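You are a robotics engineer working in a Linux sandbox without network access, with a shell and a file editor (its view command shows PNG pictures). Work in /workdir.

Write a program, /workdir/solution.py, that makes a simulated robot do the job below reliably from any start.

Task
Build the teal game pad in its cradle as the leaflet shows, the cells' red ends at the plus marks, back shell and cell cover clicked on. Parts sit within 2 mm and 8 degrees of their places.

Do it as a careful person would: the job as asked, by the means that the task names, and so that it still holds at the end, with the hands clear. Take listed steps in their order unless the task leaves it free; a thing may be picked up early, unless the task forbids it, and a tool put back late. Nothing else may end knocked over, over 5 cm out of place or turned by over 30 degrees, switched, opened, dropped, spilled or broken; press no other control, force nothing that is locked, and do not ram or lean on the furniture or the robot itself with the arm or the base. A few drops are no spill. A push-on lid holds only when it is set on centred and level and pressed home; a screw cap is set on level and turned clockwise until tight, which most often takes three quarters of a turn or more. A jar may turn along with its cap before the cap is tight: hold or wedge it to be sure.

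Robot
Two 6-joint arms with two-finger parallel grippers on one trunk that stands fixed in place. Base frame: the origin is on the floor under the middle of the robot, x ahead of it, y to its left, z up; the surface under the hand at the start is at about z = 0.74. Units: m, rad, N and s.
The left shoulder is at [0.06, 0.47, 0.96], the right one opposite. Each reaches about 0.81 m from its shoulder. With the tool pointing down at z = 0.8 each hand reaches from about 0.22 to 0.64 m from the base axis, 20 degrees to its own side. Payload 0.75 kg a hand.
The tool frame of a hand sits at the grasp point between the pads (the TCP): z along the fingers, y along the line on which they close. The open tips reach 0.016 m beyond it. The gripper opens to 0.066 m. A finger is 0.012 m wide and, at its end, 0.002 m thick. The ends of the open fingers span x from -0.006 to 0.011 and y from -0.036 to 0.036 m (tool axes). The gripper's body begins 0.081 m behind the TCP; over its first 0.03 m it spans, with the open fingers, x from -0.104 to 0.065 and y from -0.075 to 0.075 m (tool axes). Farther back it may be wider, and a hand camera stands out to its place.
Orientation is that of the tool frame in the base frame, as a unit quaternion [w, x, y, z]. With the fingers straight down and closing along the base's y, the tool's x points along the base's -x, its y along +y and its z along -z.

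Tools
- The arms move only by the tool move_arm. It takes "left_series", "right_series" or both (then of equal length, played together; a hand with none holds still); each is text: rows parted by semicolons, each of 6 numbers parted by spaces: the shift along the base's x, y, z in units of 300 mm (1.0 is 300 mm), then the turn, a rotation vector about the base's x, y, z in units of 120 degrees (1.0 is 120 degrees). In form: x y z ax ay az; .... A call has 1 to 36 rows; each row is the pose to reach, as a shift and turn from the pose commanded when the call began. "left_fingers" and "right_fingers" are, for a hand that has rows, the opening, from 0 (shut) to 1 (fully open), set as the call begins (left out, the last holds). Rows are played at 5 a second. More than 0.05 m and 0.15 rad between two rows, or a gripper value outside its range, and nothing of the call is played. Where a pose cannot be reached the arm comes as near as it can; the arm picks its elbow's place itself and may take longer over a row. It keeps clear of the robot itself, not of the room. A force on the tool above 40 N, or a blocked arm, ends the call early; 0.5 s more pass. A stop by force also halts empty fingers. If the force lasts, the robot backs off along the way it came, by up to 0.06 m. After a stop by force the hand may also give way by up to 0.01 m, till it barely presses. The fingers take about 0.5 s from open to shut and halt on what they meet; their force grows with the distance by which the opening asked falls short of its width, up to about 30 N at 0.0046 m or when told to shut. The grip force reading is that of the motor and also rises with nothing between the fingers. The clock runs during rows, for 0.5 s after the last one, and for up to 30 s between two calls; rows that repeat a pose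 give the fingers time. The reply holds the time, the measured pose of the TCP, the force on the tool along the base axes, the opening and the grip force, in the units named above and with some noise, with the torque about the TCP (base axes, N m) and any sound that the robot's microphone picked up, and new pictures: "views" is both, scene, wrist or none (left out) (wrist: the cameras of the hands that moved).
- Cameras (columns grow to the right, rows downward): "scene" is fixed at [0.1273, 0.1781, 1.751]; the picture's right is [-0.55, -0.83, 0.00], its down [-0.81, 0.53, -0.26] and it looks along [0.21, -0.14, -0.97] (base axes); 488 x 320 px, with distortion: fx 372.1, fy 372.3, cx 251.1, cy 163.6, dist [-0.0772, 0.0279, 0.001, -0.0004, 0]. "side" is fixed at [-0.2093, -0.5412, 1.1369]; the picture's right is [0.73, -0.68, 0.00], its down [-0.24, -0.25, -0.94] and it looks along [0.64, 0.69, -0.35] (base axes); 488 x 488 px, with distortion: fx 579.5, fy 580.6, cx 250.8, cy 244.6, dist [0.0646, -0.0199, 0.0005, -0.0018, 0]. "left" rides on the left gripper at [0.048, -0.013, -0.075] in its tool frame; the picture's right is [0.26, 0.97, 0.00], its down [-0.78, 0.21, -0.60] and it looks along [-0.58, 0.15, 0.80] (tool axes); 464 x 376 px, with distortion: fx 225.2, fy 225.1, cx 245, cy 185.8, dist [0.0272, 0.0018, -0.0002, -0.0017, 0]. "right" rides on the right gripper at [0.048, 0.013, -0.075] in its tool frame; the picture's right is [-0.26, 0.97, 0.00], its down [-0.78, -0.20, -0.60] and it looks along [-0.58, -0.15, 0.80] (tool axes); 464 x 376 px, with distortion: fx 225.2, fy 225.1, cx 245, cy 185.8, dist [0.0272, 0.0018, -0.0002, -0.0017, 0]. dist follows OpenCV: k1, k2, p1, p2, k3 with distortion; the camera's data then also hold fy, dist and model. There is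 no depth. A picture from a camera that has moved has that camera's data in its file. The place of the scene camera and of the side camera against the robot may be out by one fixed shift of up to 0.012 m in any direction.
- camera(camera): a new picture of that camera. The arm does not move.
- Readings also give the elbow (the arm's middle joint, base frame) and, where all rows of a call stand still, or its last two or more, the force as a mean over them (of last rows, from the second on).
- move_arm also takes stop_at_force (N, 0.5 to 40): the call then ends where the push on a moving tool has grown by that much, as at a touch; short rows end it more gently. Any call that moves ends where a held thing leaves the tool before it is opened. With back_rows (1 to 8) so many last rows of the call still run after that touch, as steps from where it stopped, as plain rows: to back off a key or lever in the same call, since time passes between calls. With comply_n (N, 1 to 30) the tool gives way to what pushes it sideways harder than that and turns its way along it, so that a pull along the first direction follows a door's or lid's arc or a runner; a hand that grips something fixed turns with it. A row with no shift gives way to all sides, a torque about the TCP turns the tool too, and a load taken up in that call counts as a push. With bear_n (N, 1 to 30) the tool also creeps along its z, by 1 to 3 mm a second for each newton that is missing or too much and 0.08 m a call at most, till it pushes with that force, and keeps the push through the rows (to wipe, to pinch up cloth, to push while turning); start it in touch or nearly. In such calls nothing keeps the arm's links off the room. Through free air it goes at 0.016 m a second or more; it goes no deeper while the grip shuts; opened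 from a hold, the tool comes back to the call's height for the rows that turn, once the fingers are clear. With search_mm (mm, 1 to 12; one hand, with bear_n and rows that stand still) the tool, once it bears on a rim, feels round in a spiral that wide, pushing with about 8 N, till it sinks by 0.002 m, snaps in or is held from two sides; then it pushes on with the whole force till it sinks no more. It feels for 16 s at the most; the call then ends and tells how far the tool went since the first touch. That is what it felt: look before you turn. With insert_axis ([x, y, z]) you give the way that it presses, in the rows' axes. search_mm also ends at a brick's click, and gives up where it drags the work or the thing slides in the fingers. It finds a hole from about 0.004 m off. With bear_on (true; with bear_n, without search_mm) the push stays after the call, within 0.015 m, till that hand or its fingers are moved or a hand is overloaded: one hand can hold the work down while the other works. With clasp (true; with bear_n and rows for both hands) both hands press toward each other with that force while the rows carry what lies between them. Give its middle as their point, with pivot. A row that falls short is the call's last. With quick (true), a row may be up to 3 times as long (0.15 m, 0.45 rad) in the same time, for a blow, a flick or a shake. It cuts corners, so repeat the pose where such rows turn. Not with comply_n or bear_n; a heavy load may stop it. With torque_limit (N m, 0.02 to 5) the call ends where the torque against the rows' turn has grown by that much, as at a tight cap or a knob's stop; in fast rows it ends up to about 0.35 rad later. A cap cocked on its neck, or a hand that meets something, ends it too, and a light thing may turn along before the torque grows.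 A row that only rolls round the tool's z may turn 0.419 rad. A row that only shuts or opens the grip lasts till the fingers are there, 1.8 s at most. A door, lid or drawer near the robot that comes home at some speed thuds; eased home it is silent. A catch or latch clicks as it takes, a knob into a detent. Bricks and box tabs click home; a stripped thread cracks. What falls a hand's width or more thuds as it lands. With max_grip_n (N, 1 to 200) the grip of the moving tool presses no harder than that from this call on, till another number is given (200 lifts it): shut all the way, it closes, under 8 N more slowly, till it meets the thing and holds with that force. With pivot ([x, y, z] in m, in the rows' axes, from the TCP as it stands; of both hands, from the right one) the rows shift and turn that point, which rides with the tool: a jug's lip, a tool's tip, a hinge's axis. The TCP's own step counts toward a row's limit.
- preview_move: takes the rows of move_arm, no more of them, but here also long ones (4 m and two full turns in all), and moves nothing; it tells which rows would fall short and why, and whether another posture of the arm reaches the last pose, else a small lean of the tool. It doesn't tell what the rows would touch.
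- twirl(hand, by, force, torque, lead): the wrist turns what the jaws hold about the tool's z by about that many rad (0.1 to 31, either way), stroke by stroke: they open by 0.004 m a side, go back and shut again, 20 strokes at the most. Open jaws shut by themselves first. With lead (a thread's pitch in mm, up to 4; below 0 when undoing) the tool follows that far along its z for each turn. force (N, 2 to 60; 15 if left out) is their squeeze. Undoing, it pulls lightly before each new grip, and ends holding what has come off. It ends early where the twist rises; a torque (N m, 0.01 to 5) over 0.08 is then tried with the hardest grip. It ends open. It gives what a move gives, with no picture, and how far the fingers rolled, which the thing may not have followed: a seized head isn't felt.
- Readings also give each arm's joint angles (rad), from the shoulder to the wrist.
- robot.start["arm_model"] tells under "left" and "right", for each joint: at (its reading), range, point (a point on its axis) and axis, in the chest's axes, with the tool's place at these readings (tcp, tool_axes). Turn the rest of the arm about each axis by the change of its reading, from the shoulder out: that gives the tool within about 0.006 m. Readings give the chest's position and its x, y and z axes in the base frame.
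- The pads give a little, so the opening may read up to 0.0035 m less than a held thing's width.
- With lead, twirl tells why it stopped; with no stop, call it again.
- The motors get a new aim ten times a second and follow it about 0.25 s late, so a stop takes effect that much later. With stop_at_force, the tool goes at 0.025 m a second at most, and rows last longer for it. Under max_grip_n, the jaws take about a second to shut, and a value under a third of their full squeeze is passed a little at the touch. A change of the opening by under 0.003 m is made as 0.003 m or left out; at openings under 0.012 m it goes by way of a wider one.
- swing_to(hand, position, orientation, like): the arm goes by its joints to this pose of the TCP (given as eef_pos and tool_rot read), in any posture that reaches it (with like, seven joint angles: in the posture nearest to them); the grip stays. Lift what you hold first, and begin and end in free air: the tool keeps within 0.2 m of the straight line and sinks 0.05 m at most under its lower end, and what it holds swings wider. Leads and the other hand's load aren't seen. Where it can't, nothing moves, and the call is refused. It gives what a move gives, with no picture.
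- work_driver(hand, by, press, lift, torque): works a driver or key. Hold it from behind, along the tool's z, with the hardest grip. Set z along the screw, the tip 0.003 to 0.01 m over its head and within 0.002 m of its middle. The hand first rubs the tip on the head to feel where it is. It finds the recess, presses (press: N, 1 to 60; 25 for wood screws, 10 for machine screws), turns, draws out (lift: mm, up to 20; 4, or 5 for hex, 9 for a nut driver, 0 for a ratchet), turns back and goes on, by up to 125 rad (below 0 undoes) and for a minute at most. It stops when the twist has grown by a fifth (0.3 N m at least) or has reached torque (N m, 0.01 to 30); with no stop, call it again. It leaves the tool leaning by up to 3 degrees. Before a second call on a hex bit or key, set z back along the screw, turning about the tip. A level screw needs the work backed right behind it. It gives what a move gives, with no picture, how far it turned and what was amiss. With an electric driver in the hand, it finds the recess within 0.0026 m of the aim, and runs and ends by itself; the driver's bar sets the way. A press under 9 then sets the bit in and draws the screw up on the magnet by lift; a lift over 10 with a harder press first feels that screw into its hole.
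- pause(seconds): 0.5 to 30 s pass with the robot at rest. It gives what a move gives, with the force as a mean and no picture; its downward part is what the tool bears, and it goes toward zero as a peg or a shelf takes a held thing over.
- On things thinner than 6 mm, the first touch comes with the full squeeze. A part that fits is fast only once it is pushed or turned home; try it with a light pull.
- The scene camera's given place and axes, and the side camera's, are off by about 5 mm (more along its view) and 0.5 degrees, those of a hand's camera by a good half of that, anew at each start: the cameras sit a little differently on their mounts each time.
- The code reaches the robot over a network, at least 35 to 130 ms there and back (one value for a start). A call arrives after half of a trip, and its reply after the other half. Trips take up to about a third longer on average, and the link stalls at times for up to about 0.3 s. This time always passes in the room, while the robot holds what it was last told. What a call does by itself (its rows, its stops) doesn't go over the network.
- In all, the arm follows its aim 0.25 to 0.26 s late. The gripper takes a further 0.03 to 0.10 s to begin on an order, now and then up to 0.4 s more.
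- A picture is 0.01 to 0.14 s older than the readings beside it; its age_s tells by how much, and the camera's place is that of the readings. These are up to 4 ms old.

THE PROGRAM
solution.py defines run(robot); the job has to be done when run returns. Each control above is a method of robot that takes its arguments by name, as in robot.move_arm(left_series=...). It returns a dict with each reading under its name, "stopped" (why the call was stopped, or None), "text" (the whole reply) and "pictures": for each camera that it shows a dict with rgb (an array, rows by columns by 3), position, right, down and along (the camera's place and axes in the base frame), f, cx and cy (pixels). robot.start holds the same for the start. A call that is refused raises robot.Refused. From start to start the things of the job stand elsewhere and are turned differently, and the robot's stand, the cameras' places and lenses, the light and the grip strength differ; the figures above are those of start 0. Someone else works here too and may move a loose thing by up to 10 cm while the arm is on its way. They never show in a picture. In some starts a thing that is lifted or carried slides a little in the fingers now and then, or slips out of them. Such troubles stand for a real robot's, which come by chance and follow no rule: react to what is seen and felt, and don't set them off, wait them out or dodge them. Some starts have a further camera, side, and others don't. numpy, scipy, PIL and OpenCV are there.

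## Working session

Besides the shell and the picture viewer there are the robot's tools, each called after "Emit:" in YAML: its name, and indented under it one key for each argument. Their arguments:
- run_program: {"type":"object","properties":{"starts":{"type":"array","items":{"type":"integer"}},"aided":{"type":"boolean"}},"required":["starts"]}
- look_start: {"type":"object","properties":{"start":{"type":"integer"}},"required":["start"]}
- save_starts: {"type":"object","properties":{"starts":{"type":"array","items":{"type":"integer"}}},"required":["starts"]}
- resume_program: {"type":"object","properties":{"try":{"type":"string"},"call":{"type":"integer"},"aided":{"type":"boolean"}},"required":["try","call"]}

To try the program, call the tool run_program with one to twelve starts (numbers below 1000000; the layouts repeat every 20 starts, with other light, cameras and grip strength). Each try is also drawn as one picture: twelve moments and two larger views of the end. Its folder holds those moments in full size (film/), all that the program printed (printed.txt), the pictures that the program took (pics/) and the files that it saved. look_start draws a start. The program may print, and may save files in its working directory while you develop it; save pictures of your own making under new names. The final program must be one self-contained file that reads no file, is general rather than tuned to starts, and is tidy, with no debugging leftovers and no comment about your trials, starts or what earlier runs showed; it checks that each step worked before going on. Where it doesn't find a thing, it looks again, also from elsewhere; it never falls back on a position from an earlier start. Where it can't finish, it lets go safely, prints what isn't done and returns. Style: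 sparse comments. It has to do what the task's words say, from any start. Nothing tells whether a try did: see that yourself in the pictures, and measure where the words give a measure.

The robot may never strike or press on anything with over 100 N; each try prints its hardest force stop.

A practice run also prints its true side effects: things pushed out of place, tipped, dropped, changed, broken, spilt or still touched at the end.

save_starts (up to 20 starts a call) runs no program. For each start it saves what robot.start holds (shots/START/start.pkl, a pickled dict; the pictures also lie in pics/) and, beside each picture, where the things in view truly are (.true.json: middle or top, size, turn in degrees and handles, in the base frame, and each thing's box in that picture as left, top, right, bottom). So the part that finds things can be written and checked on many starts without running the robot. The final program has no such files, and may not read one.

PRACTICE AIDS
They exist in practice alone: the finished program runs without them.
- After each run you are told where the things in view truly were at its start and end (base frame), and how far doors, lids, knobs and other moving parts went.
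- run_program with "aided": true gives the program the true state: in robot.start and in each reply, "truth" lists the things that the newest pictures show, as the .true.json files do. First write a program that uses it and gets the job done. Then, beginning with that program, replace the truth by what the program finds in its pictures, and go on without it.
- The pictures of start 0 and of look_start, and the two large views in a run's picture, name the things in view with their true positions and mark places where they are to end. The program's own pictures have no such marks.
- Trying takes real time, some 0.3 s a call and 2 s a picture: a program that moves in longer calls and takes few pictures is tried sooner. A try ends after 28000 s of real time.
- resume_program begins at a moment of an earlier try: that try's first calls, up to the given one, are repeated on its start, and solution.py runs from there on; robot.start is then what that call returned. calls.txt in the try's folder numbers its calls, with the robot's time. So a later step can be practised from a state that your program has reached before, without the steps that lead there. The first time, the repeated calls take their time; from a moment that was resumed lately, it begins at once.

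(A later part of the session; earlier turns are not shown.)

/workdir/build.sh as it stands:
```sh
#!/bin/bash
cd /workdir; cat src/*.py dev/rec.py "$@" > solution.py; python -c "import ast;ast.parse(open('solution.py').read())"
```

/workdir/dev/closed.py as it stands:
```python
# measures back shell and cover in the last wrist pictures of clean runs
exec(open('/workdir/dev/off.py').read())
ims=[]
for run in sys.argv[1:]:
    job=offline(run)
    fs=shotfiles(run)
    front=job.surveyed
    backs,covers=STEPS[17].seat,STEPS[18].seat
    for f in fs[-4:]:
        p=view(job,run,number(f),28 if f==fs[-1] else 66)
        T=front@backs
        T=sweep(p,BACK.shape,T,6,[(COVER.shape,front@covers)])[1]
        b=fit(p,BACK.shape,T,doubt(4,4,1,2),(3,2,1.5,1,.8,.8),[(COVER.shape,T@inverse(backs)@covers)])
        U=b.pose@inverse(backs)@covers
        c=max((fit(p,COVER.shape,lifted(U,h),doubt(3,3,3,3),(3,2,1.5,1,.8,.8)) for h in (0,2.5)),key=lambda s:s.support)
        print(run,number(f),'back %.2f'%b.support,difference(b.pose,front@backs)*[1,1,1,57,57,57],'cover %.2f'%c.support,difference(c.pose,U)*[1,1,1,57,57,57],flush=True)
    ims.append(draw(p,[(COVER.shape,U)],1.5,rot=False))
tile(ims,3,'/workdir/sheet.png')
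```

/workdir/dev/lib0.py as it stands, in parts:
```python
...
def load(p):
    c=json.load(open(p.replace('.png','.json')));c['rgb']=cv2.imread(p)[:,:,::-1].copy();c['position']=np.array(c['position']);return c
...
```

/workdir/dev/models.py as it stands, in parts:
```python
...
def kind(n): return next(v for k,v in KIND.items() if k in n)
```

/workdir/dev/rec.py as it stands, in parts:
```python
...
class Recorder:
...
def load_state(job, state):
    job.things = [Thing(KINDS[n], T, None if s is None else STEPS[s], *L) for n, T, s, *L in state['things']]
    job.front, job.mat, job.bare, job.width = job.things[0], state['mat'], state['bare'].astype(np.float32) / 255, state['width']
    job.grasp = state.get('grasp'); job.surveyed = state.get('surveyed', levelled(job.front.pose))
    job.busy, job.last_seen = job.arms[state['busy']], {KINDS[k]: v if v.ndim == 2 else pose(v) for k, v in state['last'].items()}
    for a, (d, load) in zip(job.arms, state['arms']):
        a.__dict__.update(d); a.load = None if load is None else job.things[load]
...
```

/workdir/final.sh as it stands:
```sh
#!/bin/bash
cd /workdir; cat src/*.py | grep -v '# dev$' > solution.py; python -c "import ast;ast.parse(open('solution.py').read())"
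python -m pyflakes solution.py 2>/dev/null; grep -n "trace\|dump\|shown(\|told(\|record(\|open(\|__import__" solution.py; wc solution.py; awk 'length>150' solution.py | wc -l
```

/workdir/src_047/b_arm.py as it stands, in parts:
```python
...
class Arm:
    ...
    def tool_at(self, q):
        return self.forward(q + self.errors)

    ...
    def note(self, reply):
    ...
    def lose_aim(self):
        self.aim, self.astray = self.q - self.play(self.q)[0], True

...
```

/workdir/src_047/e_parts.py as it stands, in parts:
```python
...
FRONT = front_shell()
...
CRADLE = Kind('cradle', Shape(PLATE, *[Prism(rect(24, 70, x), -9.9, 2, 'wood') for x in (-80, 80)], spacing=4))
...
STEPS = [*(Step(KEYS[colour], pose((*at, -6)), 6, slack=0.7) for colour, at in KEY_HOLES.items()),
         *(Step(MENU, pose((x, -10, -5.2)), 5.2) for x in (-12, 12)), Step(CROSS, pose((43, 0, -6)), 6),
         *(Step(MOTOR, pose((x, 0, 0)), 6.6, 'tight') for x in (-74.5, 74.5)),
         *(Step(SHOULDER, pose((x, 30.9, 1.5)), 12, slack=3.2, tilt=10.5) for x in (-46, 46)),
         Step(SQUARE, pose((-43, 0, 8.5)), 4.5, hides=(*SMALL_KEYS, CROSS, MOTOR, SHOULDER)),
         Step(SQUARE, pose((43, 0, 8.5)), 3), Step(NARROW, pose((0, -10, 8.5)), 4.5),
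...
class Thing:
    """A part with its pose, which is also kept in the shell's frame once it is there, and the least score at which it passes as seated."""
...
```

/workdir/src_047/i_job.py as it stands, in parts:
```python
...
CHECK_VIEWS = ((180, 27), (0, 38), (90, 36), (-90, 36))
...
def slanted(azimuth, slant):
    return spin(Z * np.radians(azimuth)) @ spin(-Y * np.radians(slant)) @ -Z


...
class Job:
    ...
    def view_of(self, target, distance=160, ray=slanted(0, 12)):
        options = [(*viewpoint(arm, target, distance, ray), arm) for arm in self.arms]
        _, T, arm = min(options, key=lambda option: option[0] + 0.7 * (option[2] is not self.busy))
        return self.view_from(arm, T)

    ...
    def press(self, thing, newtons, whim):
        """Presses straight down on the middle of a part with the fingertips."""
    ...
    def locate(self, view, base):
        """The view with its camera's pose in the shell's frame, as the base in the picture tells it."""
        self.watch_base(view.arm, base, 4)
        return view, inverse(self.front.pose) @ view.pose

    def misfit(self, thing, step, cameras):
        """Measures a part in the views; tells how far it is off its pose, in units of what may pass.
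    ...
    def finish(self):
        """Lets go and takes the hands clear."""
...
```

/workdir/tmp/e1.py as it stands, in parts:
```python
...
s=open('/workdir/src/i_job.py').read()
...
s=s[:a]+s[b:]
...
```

Emit:
resume_program:
  try: "017_start212"
  call: 194
  aided: true

```text
start 212: the program ran to its end; ended at 572 s after 3 calls; force stops 1, the hardest at 40 N; side effects: none; picture: runs/050_start212/film.png
truly, at the start (base frame, m): orange round key middle [0.552, -0.122, 0.747], turned 112.0 degrees; purple round key middle [0.486, -0.323, 0.747], turned -114.0 degrees; white round key middle [0.383, -0.101, 0.747], turned 108.0 degrees; pink round key middle [0.546, -0.158, 0.747], turned 25.0 degrees; cross key middle [0.67, -0.314, 0.749], turned 80.0 degrees; menu key middle [0.338, -0.076, 0.747], turned -150.0 degrees; menu key middle [0.425, -0.128, 0.747], turned 118.0 degrees; shoulder key middle [0.418, -0.012, 0.747], turned 100.0 degrees; rumble motor middle [0.366, 0.058, 0.752], turned -141.0 degrees; shoulder key middle [0.536, -0.329, 0.747], turned -120.0 degrees; rumble motor middle [0.338, -0.15, 0.752], turned -26.0 degrees; square contact pad middle [0.472, 0.272, 0.756], turned -87.0 degrees; square contact pad middle [0.476, 0.206, 0.756], turned -87.0 degrees; narrow contact pad middle [0.478, 0.154, 0.756], turned 3.0 degrees; circuit board middle [0.302, 0.209, 0.746], turned 103.0 degrees; pad cell middle [0.311, 0.06, 0.747], turned -152.0 degrees
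truly, at the end (base frame, m): orange round key middle [0.552, -0.122, 0.747], turned 112.0 degrees; purple round key middle [0.486, -0.323, 0.747], turned -114.0 degrees; white round key middle [0.383, -0.101, 0.747], turned 108.0 degrees; pink round key middle [0.546, -0.158, 0.747], turned 25.0 degrees; cross key middle [0.67, -0.314, 0.749], turned 80.0 degrees; menu key middle [0.338, -0.076, 0.747], turned -150.0 degrees; menu key middle [0.425, -0.128, 0.747], turned 118.0 degrees; shoulder key middle [0.418, -0.012, 0.747], turned 100.0 degrees; rumble motor middle [0.366, 0.058, 0.752], turned -141.0 degrees; shoulder key middle [0.536, -0.329, 0.747], turned -120.0 degrees; rumble motor middle [0.338, -0.15, 0.752], turned -26.0 degrees; square contact pad middle [0.472, 0.272, 0.756], turned -87.0 degrees; square contact pad middle [0.476, 0.206, 0.756], turned -87.0 degrees; narrow contact pad middle [0.478, 0.154, 0.756], turned 3.0 degrees; circuit board middle [0.475, -0.005, 0.774], turned -90.0 degrees; pad cell middle [0.463, -0.005, 0.778], turned -91.0 degrees
start ['orange round key', 'purple round key', 'white round key', 'pink round key', 'cross key', 'menu key', 'menu key', 'shoulder key', 'rumble motor', 'shoulder key', 'rumble motor', 'square contact pad', 'square contact pad', 'narrow contact pad', 'circuit board', 'pad cell']
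scene ['square contact pad', 'narrow contact pad', 'circuit board', 'pad cell']
left ['square contact pad', 'narrow contact pad', 'circuit board', 'pad cell']
right ['square contact pad', 'narrow contact pad', 'circuit board', 'pad cell']
```

```bash
cd /workdir && ./final.sh >/dev/null; cmp solution.py solution_047.py && echo restored
```

```text
restored
```

```bash
cd /workdir && cat > dev/x16.py <<'E'

def run(robot):
    robot = Recorder(robot)
    job = Job(robot)
    n = os.getcwd().split('_start')[-1].split('_')[0]
    load_state(job, pickle.load(open(f'/workdir/tmp/047_start{n}.pkl', 'rb')))
    for arm in job.arms:
        arm.encoder_bias = np.zeros(6); arm.note(job.robot.start); arm.lose_aim()
    job.things = [t for t in job.things if t.kind in (FRONT, CRADLE)]
    job.things += [Thing(s.kind, job.surveyed @ s.seat, s, s.seat) for s in STEPS]
    back, cover = job.things[-2:]
    def measure():
        views = [job.view_of(cover.middle, 135, slanted(*look)) for look in CHECK_VIEWS + ((135, 45), (-135, 45))]
        for thing, step in ((cover, STEPS[-1]), (back, STEPS[-2])):
            cameras = dict(job.locate(view, step.base) for view in views) if False else {}
            for view in views:
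                view.arm.picture = view
                view.pose = view.arm.tool_at(view.q) @ view.arm.mount
                cameras.update([job.locate(view, step.base)])
            find, error = job.misfit(thing, step, cameras)
            e = error * step.margins
            print(thing.kind.name, 'score %.2f' % find.score, 'mm', e[:3].round(2), 'deg', np.degrees(e[3:]).round(2))
    measure()
    before = job.snaps
    job.press(cover, 23, 0)
    print('further clicks', job.snaps - before)
    measure()
    job.finish()
E
./build.sh dev/x16.py
```

```text
(no output)
```

Emit:
resume_program:
  try: "047_start613"
  call: 731
  aided: true

```text
start 613: the program ran to its end; ended at 2190 s after 38 calls; force stops 0; side effects: none; picture: runs/051_start613/film.png
truly, at the start (base frame, m): orange round key middle [0.404, -0.118, 0.747], turned 122.0 degrees; purple round key middle [0.611, -0.078, 0.747], turned 178.0 degrees; white round key middle [0.348, -0.151, 0.747], turned -23.0 degrees; pink round key middle [0.615, -0.156, 0.747], turned -41.0 degrees; cross key middle [0.617, -0.285, 0.749], turned 21.0 degrees; menu key middle [0.492, -0.275, 0.747], turned -116.0 degrees; menu key middle [0.482, -0.159, 0.747], turned -131.0 degrees; shoulder key middle [0.452, -0.293, 0.747], turned 94.0 degrees; rumble motor middle [0.362, 0.012, 0.752], turned 117.0 degrees; shoulder key middle [0.402, -0.058, 0.747], turned 122.0 degrees; rumble motor middle [0.358, -0.219, 0.752], turned -117.0 degrees; square contact pad middle [0.459, 0.327, 0.756], turned -87.0 degrees; square contact pad middle [0.461, 0.261, 0.756], turned -87.0 degrees; narrow contact pad middle [0.464, 0.209, 0.756], turned 3.0 degrees; circuit board middle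 [0.432, -0.021, 0.755], turned -107.0 degrees; pad cell middle [0.374, 0.114, 0.747], turned -64.0 degrees
truly, at the end (base frame, m): shoulder key middle [0.557, 0.091, 0.764], turned -90.0 degrees; shoulder key middle [0.556, -0.001, 0.764], turned -90.0 degrees; back shell middle [0.525, 0.046, 0.777], turned 91.0 degrees; cell cover middle [0.525, 0.046, 0.793], turned -89.0 degrees; orange banana plug middle [0.368, -0.421, 0.746], turned 180.0 degrees; green banana plug middle [0.404, -0.433, 0.746], turned 180.0 degrees; red banana plug middle [0.44, -0.445, 0.746], turned 180.0 degrees; rest post middle [0.465, 0.455, 0.763], turned 90.0 degrees; blue banana plug middle [0.476, -0.421, 0.746], turned 180.0 degrees; parts board middle [0.497, 0.279, 0.747], turned -88.0 degrees; black banana plug middle [0.512, -0.433, 0.746], turned 180.0 degrees; rest post middle [0.525, 0.455, 0.763], turned 90.0 degrees; finger guard middle [0.473, 0.535, 0.75], turned -90.0 degrees; rest post middle [0.585, 0.455, 0.763], turned 90.0 degrees; brick adapter middle [0.602, -0.435, 0.765], turned -90.0 degrees; finger guard middle [0.555, 0.535, 0.75], turned -90.0 degrees
cover score 0.83 mm [-0.06 -0.1   0.74] deg [-0.01 -0.06  0.14]
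back shell score 0.69 mm [-0.54 -0.2   0.34] deg [ 0.25 -0.27  0.15]
further clicks 0
cover score 0.79 mm [-0.02 -0.57  0.77] deg [1.84 0.02 0.06]
back shell score 0.73 mm [-0.38  0.13 -0.01] deg [0.1  0.03 0.52]
```

```bash
cd /workdir && ./final.sh >/dev/null; cmp solution.py solution_047.py && echo restored
```

```text
restored
```

```bash
cd /workdir && cat > dev/probe.py <<'E'
def run(robot):
    for thing in robot.camera(camera='scene').get('truth'):
        if thing['name'] in ('back shell', 'cell cover'):
            print({k: v for k, v in thing.items() if k != 'box'})
E
cp dev/probe.py solution.py
```

```text
(no output)
```

Emit:
resume_program:
  try: "047_start613"
  call: 731
  aided: true

```text
start 613: the program ran to its end; ended at 2046 s after 1 calls; force stops 0; side effects: none; picture: runs/052_start613/film.png
truly, at the start (base frame, m): orange round key middle [0.404, -0.118, 0.747], turned 122.0 degrees; purple round key middle [0.611, -0.078, 0.747], turned 178.0 degrees; white round key middle [0.348, -0.151, 0.747], turned -23.0 degrees; pink round key middle [0.615, -0.156, 0.747], turned -41.0 degrees; cross key middle [0.617, -0.285, 0.749], turned 21.0 degrees; menu key middle [0.492, -0.275, 0.747], turned -116.0 degrees; menu key middle [0.482, -0.159, 0.747], turned -131.0 degrees; shoulder key middle [0.452, -0.293, 0.747], turned 94.0 degrees; rumble motor middle [0.362, 0.012, 0.752], turned 117.0 degrees; shoulder key middle [0.402, -0.058, 0.747], turned 122.0 degrees; rumble motor middle [0.358, -0.219, 0.752], turned -117.0 degrees; square contact pad middle [0.459, 0.327, 0.756], turned -87.0 degrees; square contact pad middle [0.461, 0.261, 0.756], turned -87.0 degrees; narrow contact pad middle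 [0.464, 0.209, 0.756], turned 3.0 degrees; circuit board middle [0.432, -0.021, 0.755], turned -107.0 degrees; pad cell middle [0.374, 0.114, 0.747], turned -64.0 degrees
truly, at the end (base frame, m): back shell middle [0.525, 0.046, 0.777], turned 91.0 degrees; cell cover middle [0.525, 0.046, 0.793], turned -89.0 degrees; orange banana plug middle [0.368, -0.421, 0.746], turned 180.0 degrees; green banana plug middle [0.404, -0.433, 0.746], turned 180.0 degrees; red banana plug middle [0.44, -0.445, 0.746], turned 180.0 degrees; rest post middle [0.465, 0.455, 0.763], turned 90.0 degrees; blue banana plug middle [0.476, -0.421, 0.746], turned 180.0 degrees; parts board middle [0.497, 0.279, 0.747], turned -88.0 degrees; black banana plug middle [0.512, -0.433, 0.746], turned 180.0 degrees; rest post middle [0.525, 0.455, 0.763], turned 90.0 degrees; finger guard middle [0.473, 0.535, 0.75], turned -90.0 degrees; rest post middle [0.585, 0.455, 0.763], turned 90.0 degrees; brick adapter middle [0.602, -0.435, 0.765], turned -90.0 degrees; finger guard middle [0.555, 0.535, 0.75], turned -90.0 degrees; wooden rest middle [0.555, 0.535, 0.744], turned -90.0 degrees; front shell middle [0.525, 0.046, 0.763], turned -90.0 degrees
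{'name': 'back shell', 'centre': [0.525, 0.046, 0.777], 'size': [0.176, 0.06, 0.027], 'yaw': 91.0, 'tilt': 0, 'foot_top_z': [0.763, 0.79]}
{'name': 'cell cover', 'centre': [0.525, 0.046, 0.793], 'size': [0.064, 0.049, 0.011], 'yaw': -89.0, 'tilt': 0, 'foot_top_z': [0.788, 0.799]}
```

```bash
cd /workdir && ./final.sh >/dev/null; cmp solution.py solution_047.py && echo restored
```

```text
restored
```

```bash
cd /workdir; cmp solution.py solution_047.py && echo clean
```

```text
clean
```

Emit:
run_program:
  starts: [615,616,617,618,619,627]

```text
start 615: the program ran to its end; ended at 1662 s after 616 calls; force stops 0; side effects: none; picture: runs/053_start615/film.png
truly, at the start (base frame, m): orange round key middle [0.491, -0.075, 0.747], turned 30.0 degrees; purple round key middle [0.307, 0.199, 0.747], turned 38.0 degrees; white round key middle [0.256, -0.016, 0.747], turned -74.0 degrees; pink round key middle [0.228, -0.06, 0.747], turned 119.0 degrees; cross key middle [0.352, -0.112, 0.749], turned -113.0 degrees; menu key middle [0.316, -0.009, 0.747], turned -159.0 degrees; menu key middle [0.468, -0.033, 0.747], turned 104.0 degrees; shoulder key middle [0.356, -0.04, 0.747], turned -106.0 degrees; rumble motor middle [0.283, -0.283, 0.752], turned 139.0 degrees; shoulder key middle [0.449, -0.147, 0.747], turned 110.0 degrees; rumble motor middle [0.328, 0.056, 0.752], turned -94.0 degrees; square contact pad middle [0.413, 0.367, 0.756], turned -90.0 degrees; square contact pad middle [0.413, 0.301, 0.756], turned -90.0 degrees; narrow contact pad middle [0.413, 0.249, 0.756], turned 0.0 degrees; circuit board middle [0.576, 0.326, 0.746], turned -92.0 degrees; pad cell middle [0.302, 0.131, 0.747], turned 83.0 degrees
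truly, at the end (base frame, m): orange round key middle [0.439, 0.138, 0.756], turned 41.0 degrees; purple round key middle [0.425, 0.123, 0.756], turned -14.0 degrees; white round key middle [0.41, 0.137, 0.756], turned -122.0 degrees; pink round key middle [0.424, 0.152, 0.756], turned 35.0 degrees; cross key middle [0.425, 0.051, 0.758], turned -90.0 degrees; menu key middle [0.415, 0.106, 0.757], turned 90.0 degrees; menu key middle [0.414, 0.082, 0.757], turned -89.0 degrees; shoulder key middle [0.456, 0.14, 0.764], turned -90.0 degrees; rumble motor middle [0.424, 0.02, 0.767], turned -25.0 degrees; shoulder key middle [0.456, 0.048, 0.764], turned -90.0 degrees; rumble motor middle [0.424, 0.169, 0.767], turned 43.0 degrees; square contact pad middle [0.425, 0.051, 0.766], turned 0.0 degrees; square contact pad middle [0.425, 0.138, 0.766], turned 1.0 degrees; narrow contact pad middle [0.415, 0.094, 0.766], turned -90.0 degrees; circuit board middle [0.424, 0.094, 0.774], turned -89.0 degrees; pad cell middle [0.412, 0.094, 0.778], turned -89.0 degrees
shoulder key: the shoulder key does not sit right
shoulder key: the shoulder key does not sit right
The game pad is built.

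start 616: the program ran to its end; ended at 1756 s after 615 calls; force stops 0; side effects: none; picture: runs/053_start616/film.png
truly, at the start (base frame, m): orange round key middle [0.324, -0.252, 0.747], turned 95.0 degrees; purple round key middle [0.386, 0.051, 0.747], turned -15.0 degrees; white round key middle [0.464, -0.152, 0.747], turned -49.0 degrees; pink round key middle [0.422, -0.11, 0.747], turned 128.0 degrees; cross key middle [0.377, -0.251, 0.749], turned -92.0 degrees; menu key middle [0.539, -0.239, 0.747], turned 145.0 degrees; menu key middle [0.341, -0.093, 0.747], turned 30.0 degrees; shoulder key middle [0.476, -0.091, 0.747], turned -104.0 degrees; rumble motor middle [0.46, -0.193, 0.752], turned 70.0 degrees; shoulder key middle [0.577, -0.113, 0.747], turned -129.0 degrees; rumble motor middle [0.616, -0.174, 0.752], turned -99.0 degrees; square contact pad middle [0.471, 0.32, 0.756], turned -84.0 degrees; square contact pad middle [0.478, 0.254, 0.756], turned -84.0 degrees; narrow contact pad middle [0.483, 0.202, 0.756], turned 6.0 degrees; circuit board middle [0.638, 0.253, 0.75], turned -20.0 degrees; pad cell middle [0.328, 0.073, 0.747], turned -58.0 degrees
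truly, at the end (base frame, m): orange round key middle [0.49, 0.088, 0.756], turned -130.0 degrees; purple round key middle [0.475, 0.074, 0.756], turned -114.0 degrees; white round key middle [0.461, 0.088, 0.756], turned -5.0 degrees; pink round key middle [0.475, 0.102, 0.756], turned -75.0 degrees; cross key middle [0.475, 0.002, 0.758], turned 180.0 degrees; menu key middle [0.465, 0.033, 0.757], turned -90.0 degrees; menu key middle [0.465, 0.057, 0.757], turned 89.0 degrees; shoulder key middle [0.507, 0.09, 0.764], turned -90.0 degrees; rumble motor middle [0.476, 0.119, 0.767], turned 38.0 degrees; shoulder key middle [0.507, -0.001, 0.764], turned -90.0 degrees; rumble motor middle [0.475, -0.03, 0.767], turned -10.0 degrees; square contact pad middle [0.475, 0.003, 0.766], turned 91.0 degrees; square contact pad middle [0.476, 0.088, 0.766], turned 88.0 degrees; narrow contact pad middle [0.465, 0.045, 0.766], turned 89.0 degrees; circuit board middle [0.475, 0.045, 0.774], turned -90.0 degrees; pad cell middle [0.48, 0.045, 0.779], turned -92.0 degrees
The game pad is built.

start 617: the program ran to its end; ended at 1699 s after 630 calls; force stops 0; side effects: none; picture: runs/053_start617/film.png
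truly, at the start (base frame, m): orange round key middle [0.477, -0.181, 0.747], turned -41.0 degrees; purple round key middle [0.531, -0.16, 0.747], turned 50.0 degrees; white round key middle [0.573, -0.078, 0.747], turned 99.0 degrees; pink round key middle [0.433, -0.233, 0.747], turned 25.0 degrees; cross key middle [0.43, -0.065, 0.749], turned -18.0 degrees; menu key middle [0.49, -0.097, 0.747], turned -141.0 degrees; menu key middle [0.441, -0.12, 0.747], turned 71.0 degrees; shoulder key middle [0.288, 0.067, 0.747], turned -51.0 degrees; rumble motor middle [0.272, -0.04, 0.752], turned -58.0 degrees; shoulder key middle [0.344, 0.009, 0.747], turned -32.0 degrees; rumble motor middle [0.32, -0.208, 0.752], turned -36.0 degrees; square contact pad middle [0.425, 0.357, 0.756], turned -84.0 degrees; square contact pad middle [0.432, 0.292, 0.756], turned -84.0 degrees; narrow contact pad middle [0.437, 0.24, 0.756], turned 6.0 degrees; circuit board middle [0.32, 0.215, 0.755], turned -54.0 degrees; pad cell middle [0.275, 0.165, 0.747], turned -127.0 degrees
truly, at the end (base frame, m): orange round key middle [0.44, 0.138, 0.756], turned -60.0 degrees; purple round key middle [0.426, 0.123, 0.756], turned 145.0 degrees; white round key middle [0.411, 0.137, 0.756], turned -37.0 degrees; pink round key middle [0.426, 0.152, 0.756], turned 167.0 degrees; cross key middle [0.425, 0.052, 0.758], turned 90.0 degrees; menu key middle [0.415, 0.083, 0.757], turned 90.0 degrees; menu key middle [0.416, 0.107, 0.757], turned 90.0 degrees; shoulder key middle [0.457, 0.141, 0.764], turned -90.0 degrees; rumble motor middle [0.426, 0.169, 0.767], turned -74.0 degrees; shoulder key middle [0.457, 0.049, 0.764], turned -90.0 degrees; rumble motor middle [0.425,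 0.02, 0.767], turned -170.0 degrees; square contact pad middle [0.426, 0.052, 0.766], turned -86.0 degrees; square contact pad middle [0.425, 0.138, 0.766], turned -88.0 degrees; narrow contact pad middle [0.415, 0.095, 0.766], turned 91.0 degrees; circuit board middle [0.425, 0.095, 0.774], turned -90.0 degrees; pad cell middle [0.413, 0.095, 0.779], turned -91.0 degrees
white key: the grip on the white key failed
The game pad is built.

start 618: the program ran to its end; ended at 1907 s after 683 calls; force stops 0; side effects: none; picture: runs/053_start618/film.png
truly, at the start (base frame, m): orange round key middle [0.323, -0.183, 0.747], turned 65.0 degrees; purple round key middle [0.327, 0.091, 0.747], turned 42.0 degrees; white round key middle [0.477, -0.271, 0.747], turned 88.0 degrees; pink round key middle [0.554, -0.216, 0.747], turned 44.0 degrees; cross key middle [0.37, -0.108, 0.749], turned -173.0 degrees; menu key middle [0.513, -0.325, 0.747], turned -162.0 degrees; menu key middle [0.637, -0.29, 0.747], turned -15.0 degrees; shoulder key middle [0.416, -0.412, 0.747], turned -34.0 degrees; rumble motor middle [0.401, -0.054, 0.752], turned -42.0 degrees; shoulder key middle [0.481, -0.14, 0.747], turned 171.0 degrees; rumble motor middle [0.407, -0.212, 0.752], turned -86.0 degrees; square contact pad middle [0.502, 0.255, 0.756], turned -92.0 degrees; square contact pad middle [0.5, 0.189, 0.756], turned -92.0 degrees; narrow contact pad middle [0.497, 0.137, 0.756], turned -2.0 degrees; circuit board middle [0.411, 0.181, 0.746], turned -90.0 degrees; pad cell middle [0.362, 0.132, 0.747], turned 91.0 degrees
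truly, at the end (base frame, m): orange round key middle [0.49, 0.037, 0.756], turned -144.0 degrees; purple round key middle [0.476, 0.023, 0.756], turned -94.0 degrees; white round key middle [0.461, 0.037, 0.756], turned -104.0 degrees; pink round key middle [0.476, 0.052, 0.756], turned -32.0 degrees; cross key middle [0.476, -0.049, 0.758], turned 0.0 degrees; menu key middle [0.466, 0.006, 0.757], turned 90.0 degrees; menu key middle [0.466, -0.018, 0.757], turned 90.0 degrees; shoulder key middle [0.507, -0.052, 0.764], turned -90.0 degrees; rumble motor middle [0.476, 0.069, 0.767], turned -101.0 degrees; shoulder key middle [0.507, 0.04, 0.764], turned -90.0 degrees; rumble motor middle [0.476, -0.08, 0.767], turned 64.0 degrees; square contact pad middle [0.476, 0.037, 0.766], turned 88.0 degrees; square contact pad middle [0.476, -0.049, 0.766], turned 178.0 degrees; narrow contact pad middle [0.466, -0.006, 0.766], turned -90.0 degrees; circuit board middle [0.475, -0.006, 0.774], turned -89.0 degrees; pad cell middle [0.481, -0.006, 0.779], turned -90.0 degrees
shoulder key: the shoulder key slid in the fingers
The game pad is built.

start 619: the program ran to its end; ended at 1642 s after 585 calls; force stops 0; side effects: none; picture: runs/053_start619/film.png
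truly, at the start (base frame, m): orange round key middle [0.321, -0.185, 0.747], turned -70.0 degrees; purple round key middle [0.488, -0.266, 0.747], turned 164.0 degrees; white round key middle [0.409, -0.249, 0.747], turned 14.0 degrees; pink round key middle [0.409, -0.204, 0.747], turned -134.0 degrees; cross key middle [0.496, -0.425, 0.749], turned 163.0 degrees; menu key middle [0.392, -0.172, 0.747], turned -3.0 degrees; menu key middle [0.283, -0.149, 0.747], turned 103.0 degrees; shoulder key middle [0.644, -0.235, 0.747], turned -130.0 degrees; rumble motor middle [0.509, -0.215, 0.752], turned -151.0 degrees; shoulder key middle [0.404, -0.357, 0.747], turned -103.0 degrees; rumble motor middle [0.554, -0.245, 0.752], turned 9.0 degrees; square contact pad middle [0.513, 0.209, 0.756], turned -95.0 degrees; square contact pad middle [0.508, 0.143, 0.756], turned -95.0 degrees; narrow contact pad middle [0.504, 0.091, 0.756], turned -5.0 degrees; circuit board middle [0.366, 0.018, 0.757], turned 99.0 degrees; pad cell middle [0.371, -0.017, 0.747], turned -113.0 degrees
truly, at the end (base frame, m): orange round key middle [0.489, -0.011, 0.756], turned 4.0 degrees; purple round key middle [0.475, -0.026, 0.756], turned 167.0 degrees; white round key middle [0.46, -0.011, 0.756], turned -132.0 degrees; pink round key middle [0.475, 0.003, 0.756], turned -163.0 degrees; cross key middle [0.475, -0.097, 0.758], turned 90.0 degrees; menu key middle [0.465, -0.042, 0.757], turned -91.0 degrees; menu key middle [0.464, -0.066, 0.757], turned -91.0 degrees; shoulder key middle [0.506, -0.1, 0.764], turned -90.0 degrees; rumble motor middle [0.475, 0.02, 0.767], turned 179.0 degrees; shoulder key middle [0.506, -0.008, 0.764], turned -90.0 degrees; rumble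 motor middle [0.475, -0.129, 0.767], turned 10.0 degrees; square contact pad middle [0.475, -0.097, 0.766], turned -179.0 degrees; square contact pad middle [0.475, -0.011, 0.766], turned -92.0 degrees; narrow contact pad middle [0.464, -0.055, 0.766], turned -91.0 degrees; circuit board middle [0.474, -0.054, 0.774], turned -90.0 degrees; pad cell middle [0.48, -0.054, 0.779], turned -89.0 degrees
purple key: the purple key is not where it was
The game pad is built.

start 627: the program ran to its end; ended at 1825 s after 656 calls; force stops 0; side effects: none; picture: runs/053_start627/film.png
truly, at the start (base frame, m): orange round key middle [0.425, -0.179, 0.747], turned 124.0 degrees; purple round key middle [0.388, -0.12, 0.747], turned 11.0 degrees; white round key middle [0.497, -0.165, 0.747], turned -46.0 degrees; pink round key middle [0.301, 0.173, 0.747], turned -2.0 degrees; cross key middle [0.569, -0.207, 0.749], turned 102.0 degrees; menu key middle [0.338, -0.063, 0.747], turned 116.0 degrees; menu key middle [0.503, -0.22, 0.747], turned 148.0 degrees; shoulder key middle [0.465, -0.267, 0.747], turned 88.0 degrees; rumble motor middle [0.274, 0.041, 0.752], turned -6.0 degrees; shoulder key middle [0.315, -0.365, 0.747], turned -139.0 degrees; rumble motor middle [0.33, -0.306, 0.752], turned -114.0 degrees; square contact pad middle [0.481, 0.257, 0.756], turned -102.0 degrees; square contact pad middle [0.467, 0.192, 0.756], turned -102.0 degrees; narrow contact pad middle [0.456, 0.141, 0.756], turned -12.0 degrees; circuit board middle [0.358, 0.111, 0.756], turned 71.0 degrees; pad cell middle [0.36, 0.078, 0.747], turned 163.0 degrees
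truly, at the end (base frame, m): orange round key middle [0.489, 0.037, 0.756], turned -170.0 degrees; purple round key middle [0.474, 0.023, 0.756], turned 122.0 degrees; white round key middle [0.46, 0.038, 0.756], turned -15.0 degrees; pink round key middle [0.474, 0.052, 0.756], turned 142.0 degrees; cross key middle [0.475, -0.048, 0.758], turned 180.0 degrees; menu key middle [0.465, 0.006, 0.757], turned 90.0 degrees; menu key middle [0.465, -0.018, 0.757], turned -90.0 degrees; shoulder key middle [0.506, 0.04, 0.764], turned -90.0 degrees; rumble motor middle [0.475, 0.069, 0.767], turned 174.0 degrees; shoulder key middle [0.506, -0.052, 0.764], turned -90.0 degrees; rumble motor middle [0.474, -0.08, 0.767], turned 37.0 degrees; square contact pad middle [0.474, 0.037, 0.766], turned -1.0 degrees; square contact pad middle [0.475, -0.048, 0.766], turned -179.0 degrees; narrow contact pad middle [0.464, -0.005, 0.766], turned -90.0 degrees; circuit board middle [0.474, -0.006, 0.774], turned -90.0 degrees; pad cell middle [0.462, -0.006, 0.778], turned -88.0 degrees
board: the board is not where it was
cover: the cover does not sit right
The game pad is built.
```

```bash
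cd /workdir; cmp solution.py solution_047.py && echo clean; cat > dev/cells.py <<'E'
# for each clean run: the last wrist picture that shows most of both cells, and the last wrist picture
import sys,glob,cv2,numpy as np
cols=[]
for d in sys.argv[1:]:
    fs=sorted([f for f in glob.glob(f'runs/{d}/pics/*.png') if f.endswith(('left.png','right.png'))],key=lambda f:int(f.split('/')[-1].split('_')[0]))
    best=[]
    for f in fs[-130:]:
        im=cv2.imread(f);h=cv2.cvtColor(im,cv2.COLOR_BGR2HSV)
        y=((h[...,0]>18)&(h[...,0]<34)&(h[...,1]>150)&(h[...,2]>70)).astype(np.uint8)
        y=cv2.morphologyEx(y,cv2.MORPH_OPEN,np.ones((5,5),np.uint8))
        n,l,s,c=cv2.connectedComponentsWithStats(y)
        best.append((int(y.sum()),f,np.argwhere(y).mean(0) if y.any() else (188,232)))
    top=max(b[0] for b in best)
    _,f,(cy,cx)=[b for b in best if b[0]>0.7*top][-1]
    im=cv2.imread(f);cy=int(np.clip(cy,120,256));cx=int(np.clip(cx,120,344))
    a=cv2.resize(im[cy-120:cy+120,cx-120:cx+120],(260,260),interpolation=cv2.INTER_CUBIC)
    b=cv2.resize(cv2.imread(fs[-1]),(260,211),interpolation=cv2.INTER_AREA)
    im=(255*(np.vstack([a,b])/255.)**0.7).astype(np.uint8);cv2.putText(im,d[9:]+' #'+f.split('/')[-1].split('_')[0],(3,14),0,0.5,(0,255,255),1);cols.append(im)
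cv2.imwrite('sheet.png',np.vstack([np.hstack(cols[:6]),np.hstack(cols[6:])]))
E
python dev/cells.py 047_start609 047_start610 047_start611 047_start612 047_start613 047_start634 053_start615 053_start616 053_start617 053_start618 053_start619 053_start627
```

```text
clean
```

View /workdir/sheet.png

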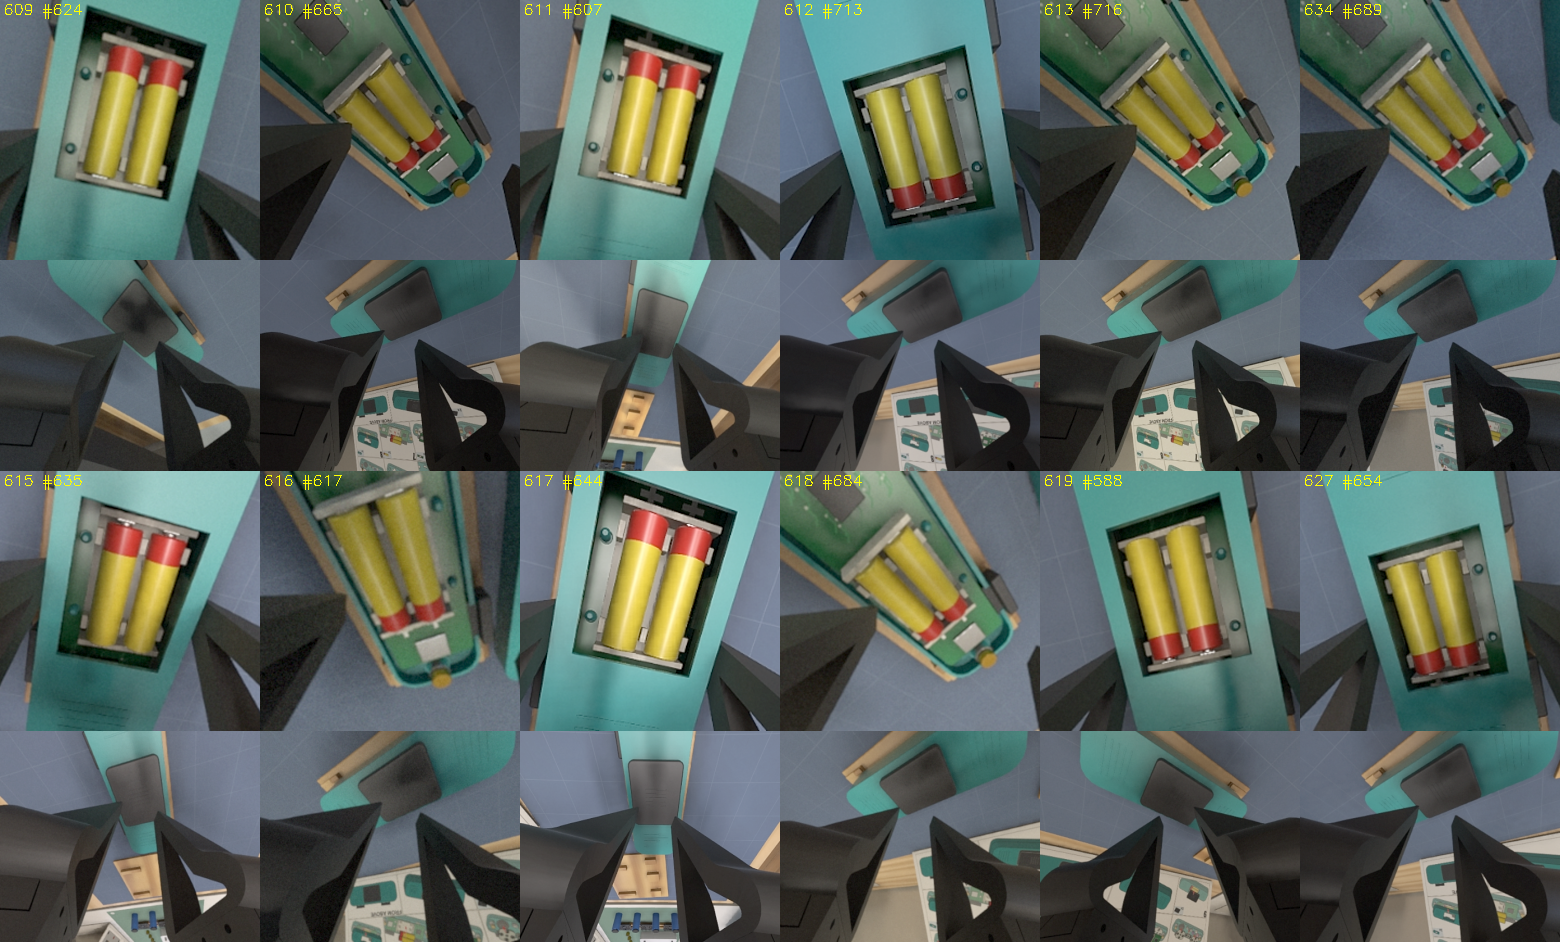

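```bash
cd /workdir && sed -i 's/for f in fs\[-4:\]:/for f in fs[-1:]:/' dev/closed.py && timeout 540 python dev/closed.py 053_start615 053_start616 053_start617 053_start618 053_start619 053_start627 2>&1 | grep -v '^next'; cmp solution.py runs/053_start627/solution.py && cmp solution.py runs/047_start609/solution.py && echo "same file as in the 12 tries"; grep -n "open(\|pickle\|truth\|# dev\|^import\|^from" solution.py; grep -n "#" solution.py | cut -c1-140; python -m pyflakes solution.py 2>&1 | head -3
```

```text
053_start615 674 back 0.81 [-1.03 -0.45  0.51 -0.64 -0.01 -0.13] cover 0.90 [-0.13 -0.59  0.62  1.65  1.08 -0.25]
053_start616 674 back 0.46 [-0.39  0.22 -0.42  0.15  1.04 -0.12] cover 0.76 [ 0.01  0.3   1.38 -0.44  2.12  0.53]
053_start617 688 back 0.79 [ 0.19 -0.62 -0.27 -0.32 -0.01  0.23] cover 0.89 [-0.04 -0.42  0.84  2.52  0.01 -0.4 ]
053_start618 742 back 0.59 [ 1.01 -0.07 -0.27 -0.44 -0.01 -0.45] cover 0.79 [-0.07 -0.35  0.97 -0.59  2.13  0.28]
053_start619 643 back 0.53 [-0.58  0.47 -0.53 -0.23  0.2   0.48] cover 0.86 [-0.24 -0.51  1.55  0.95  2.38 -0.45]
053_start627 717 back 0.60 [-1.04  0.07  0.95 -0.94 -0.07 -0.63] cover 0.81 [-0.15 -0.11  1.14 -1.06  2.59 -0.05]
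same file as in the 12 tries
2:import contextlib
3:import itertools
4:from dataclasses import dataclass
5:from functools import cached_property
7:import cv2
8:import numpy as np
9:from scipy.optimize import lsq_linear
10:from scipy.spatial import ConvexHull, cKDTree
11:from scipy.spatial.transform import Rotation
17:# ---------------------------------------------------------------- geometry
229:# ---------------------------------------------------------------- arms
485:# ---------------------------------------------------------------- pictures
693:# ---------------------------------------------------------------- fingers
785:# ---------------------------------------------------------------- parts
991:# ---------------------------------------------------------------- calibration
1037:# ---------------------------------------------------------------- planning
1262:# ---------------------------------------------------------------- search
1264:# Ranges of hue, chroma and value; glare leaves the first two as they are.
1584:# ---------------------------------------------------------------- the job
1770:    # ------------------------------------------------------------ looking
1990:    # ------------------------------------------------------------ handling
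python3.13: No module named pyflakes
```

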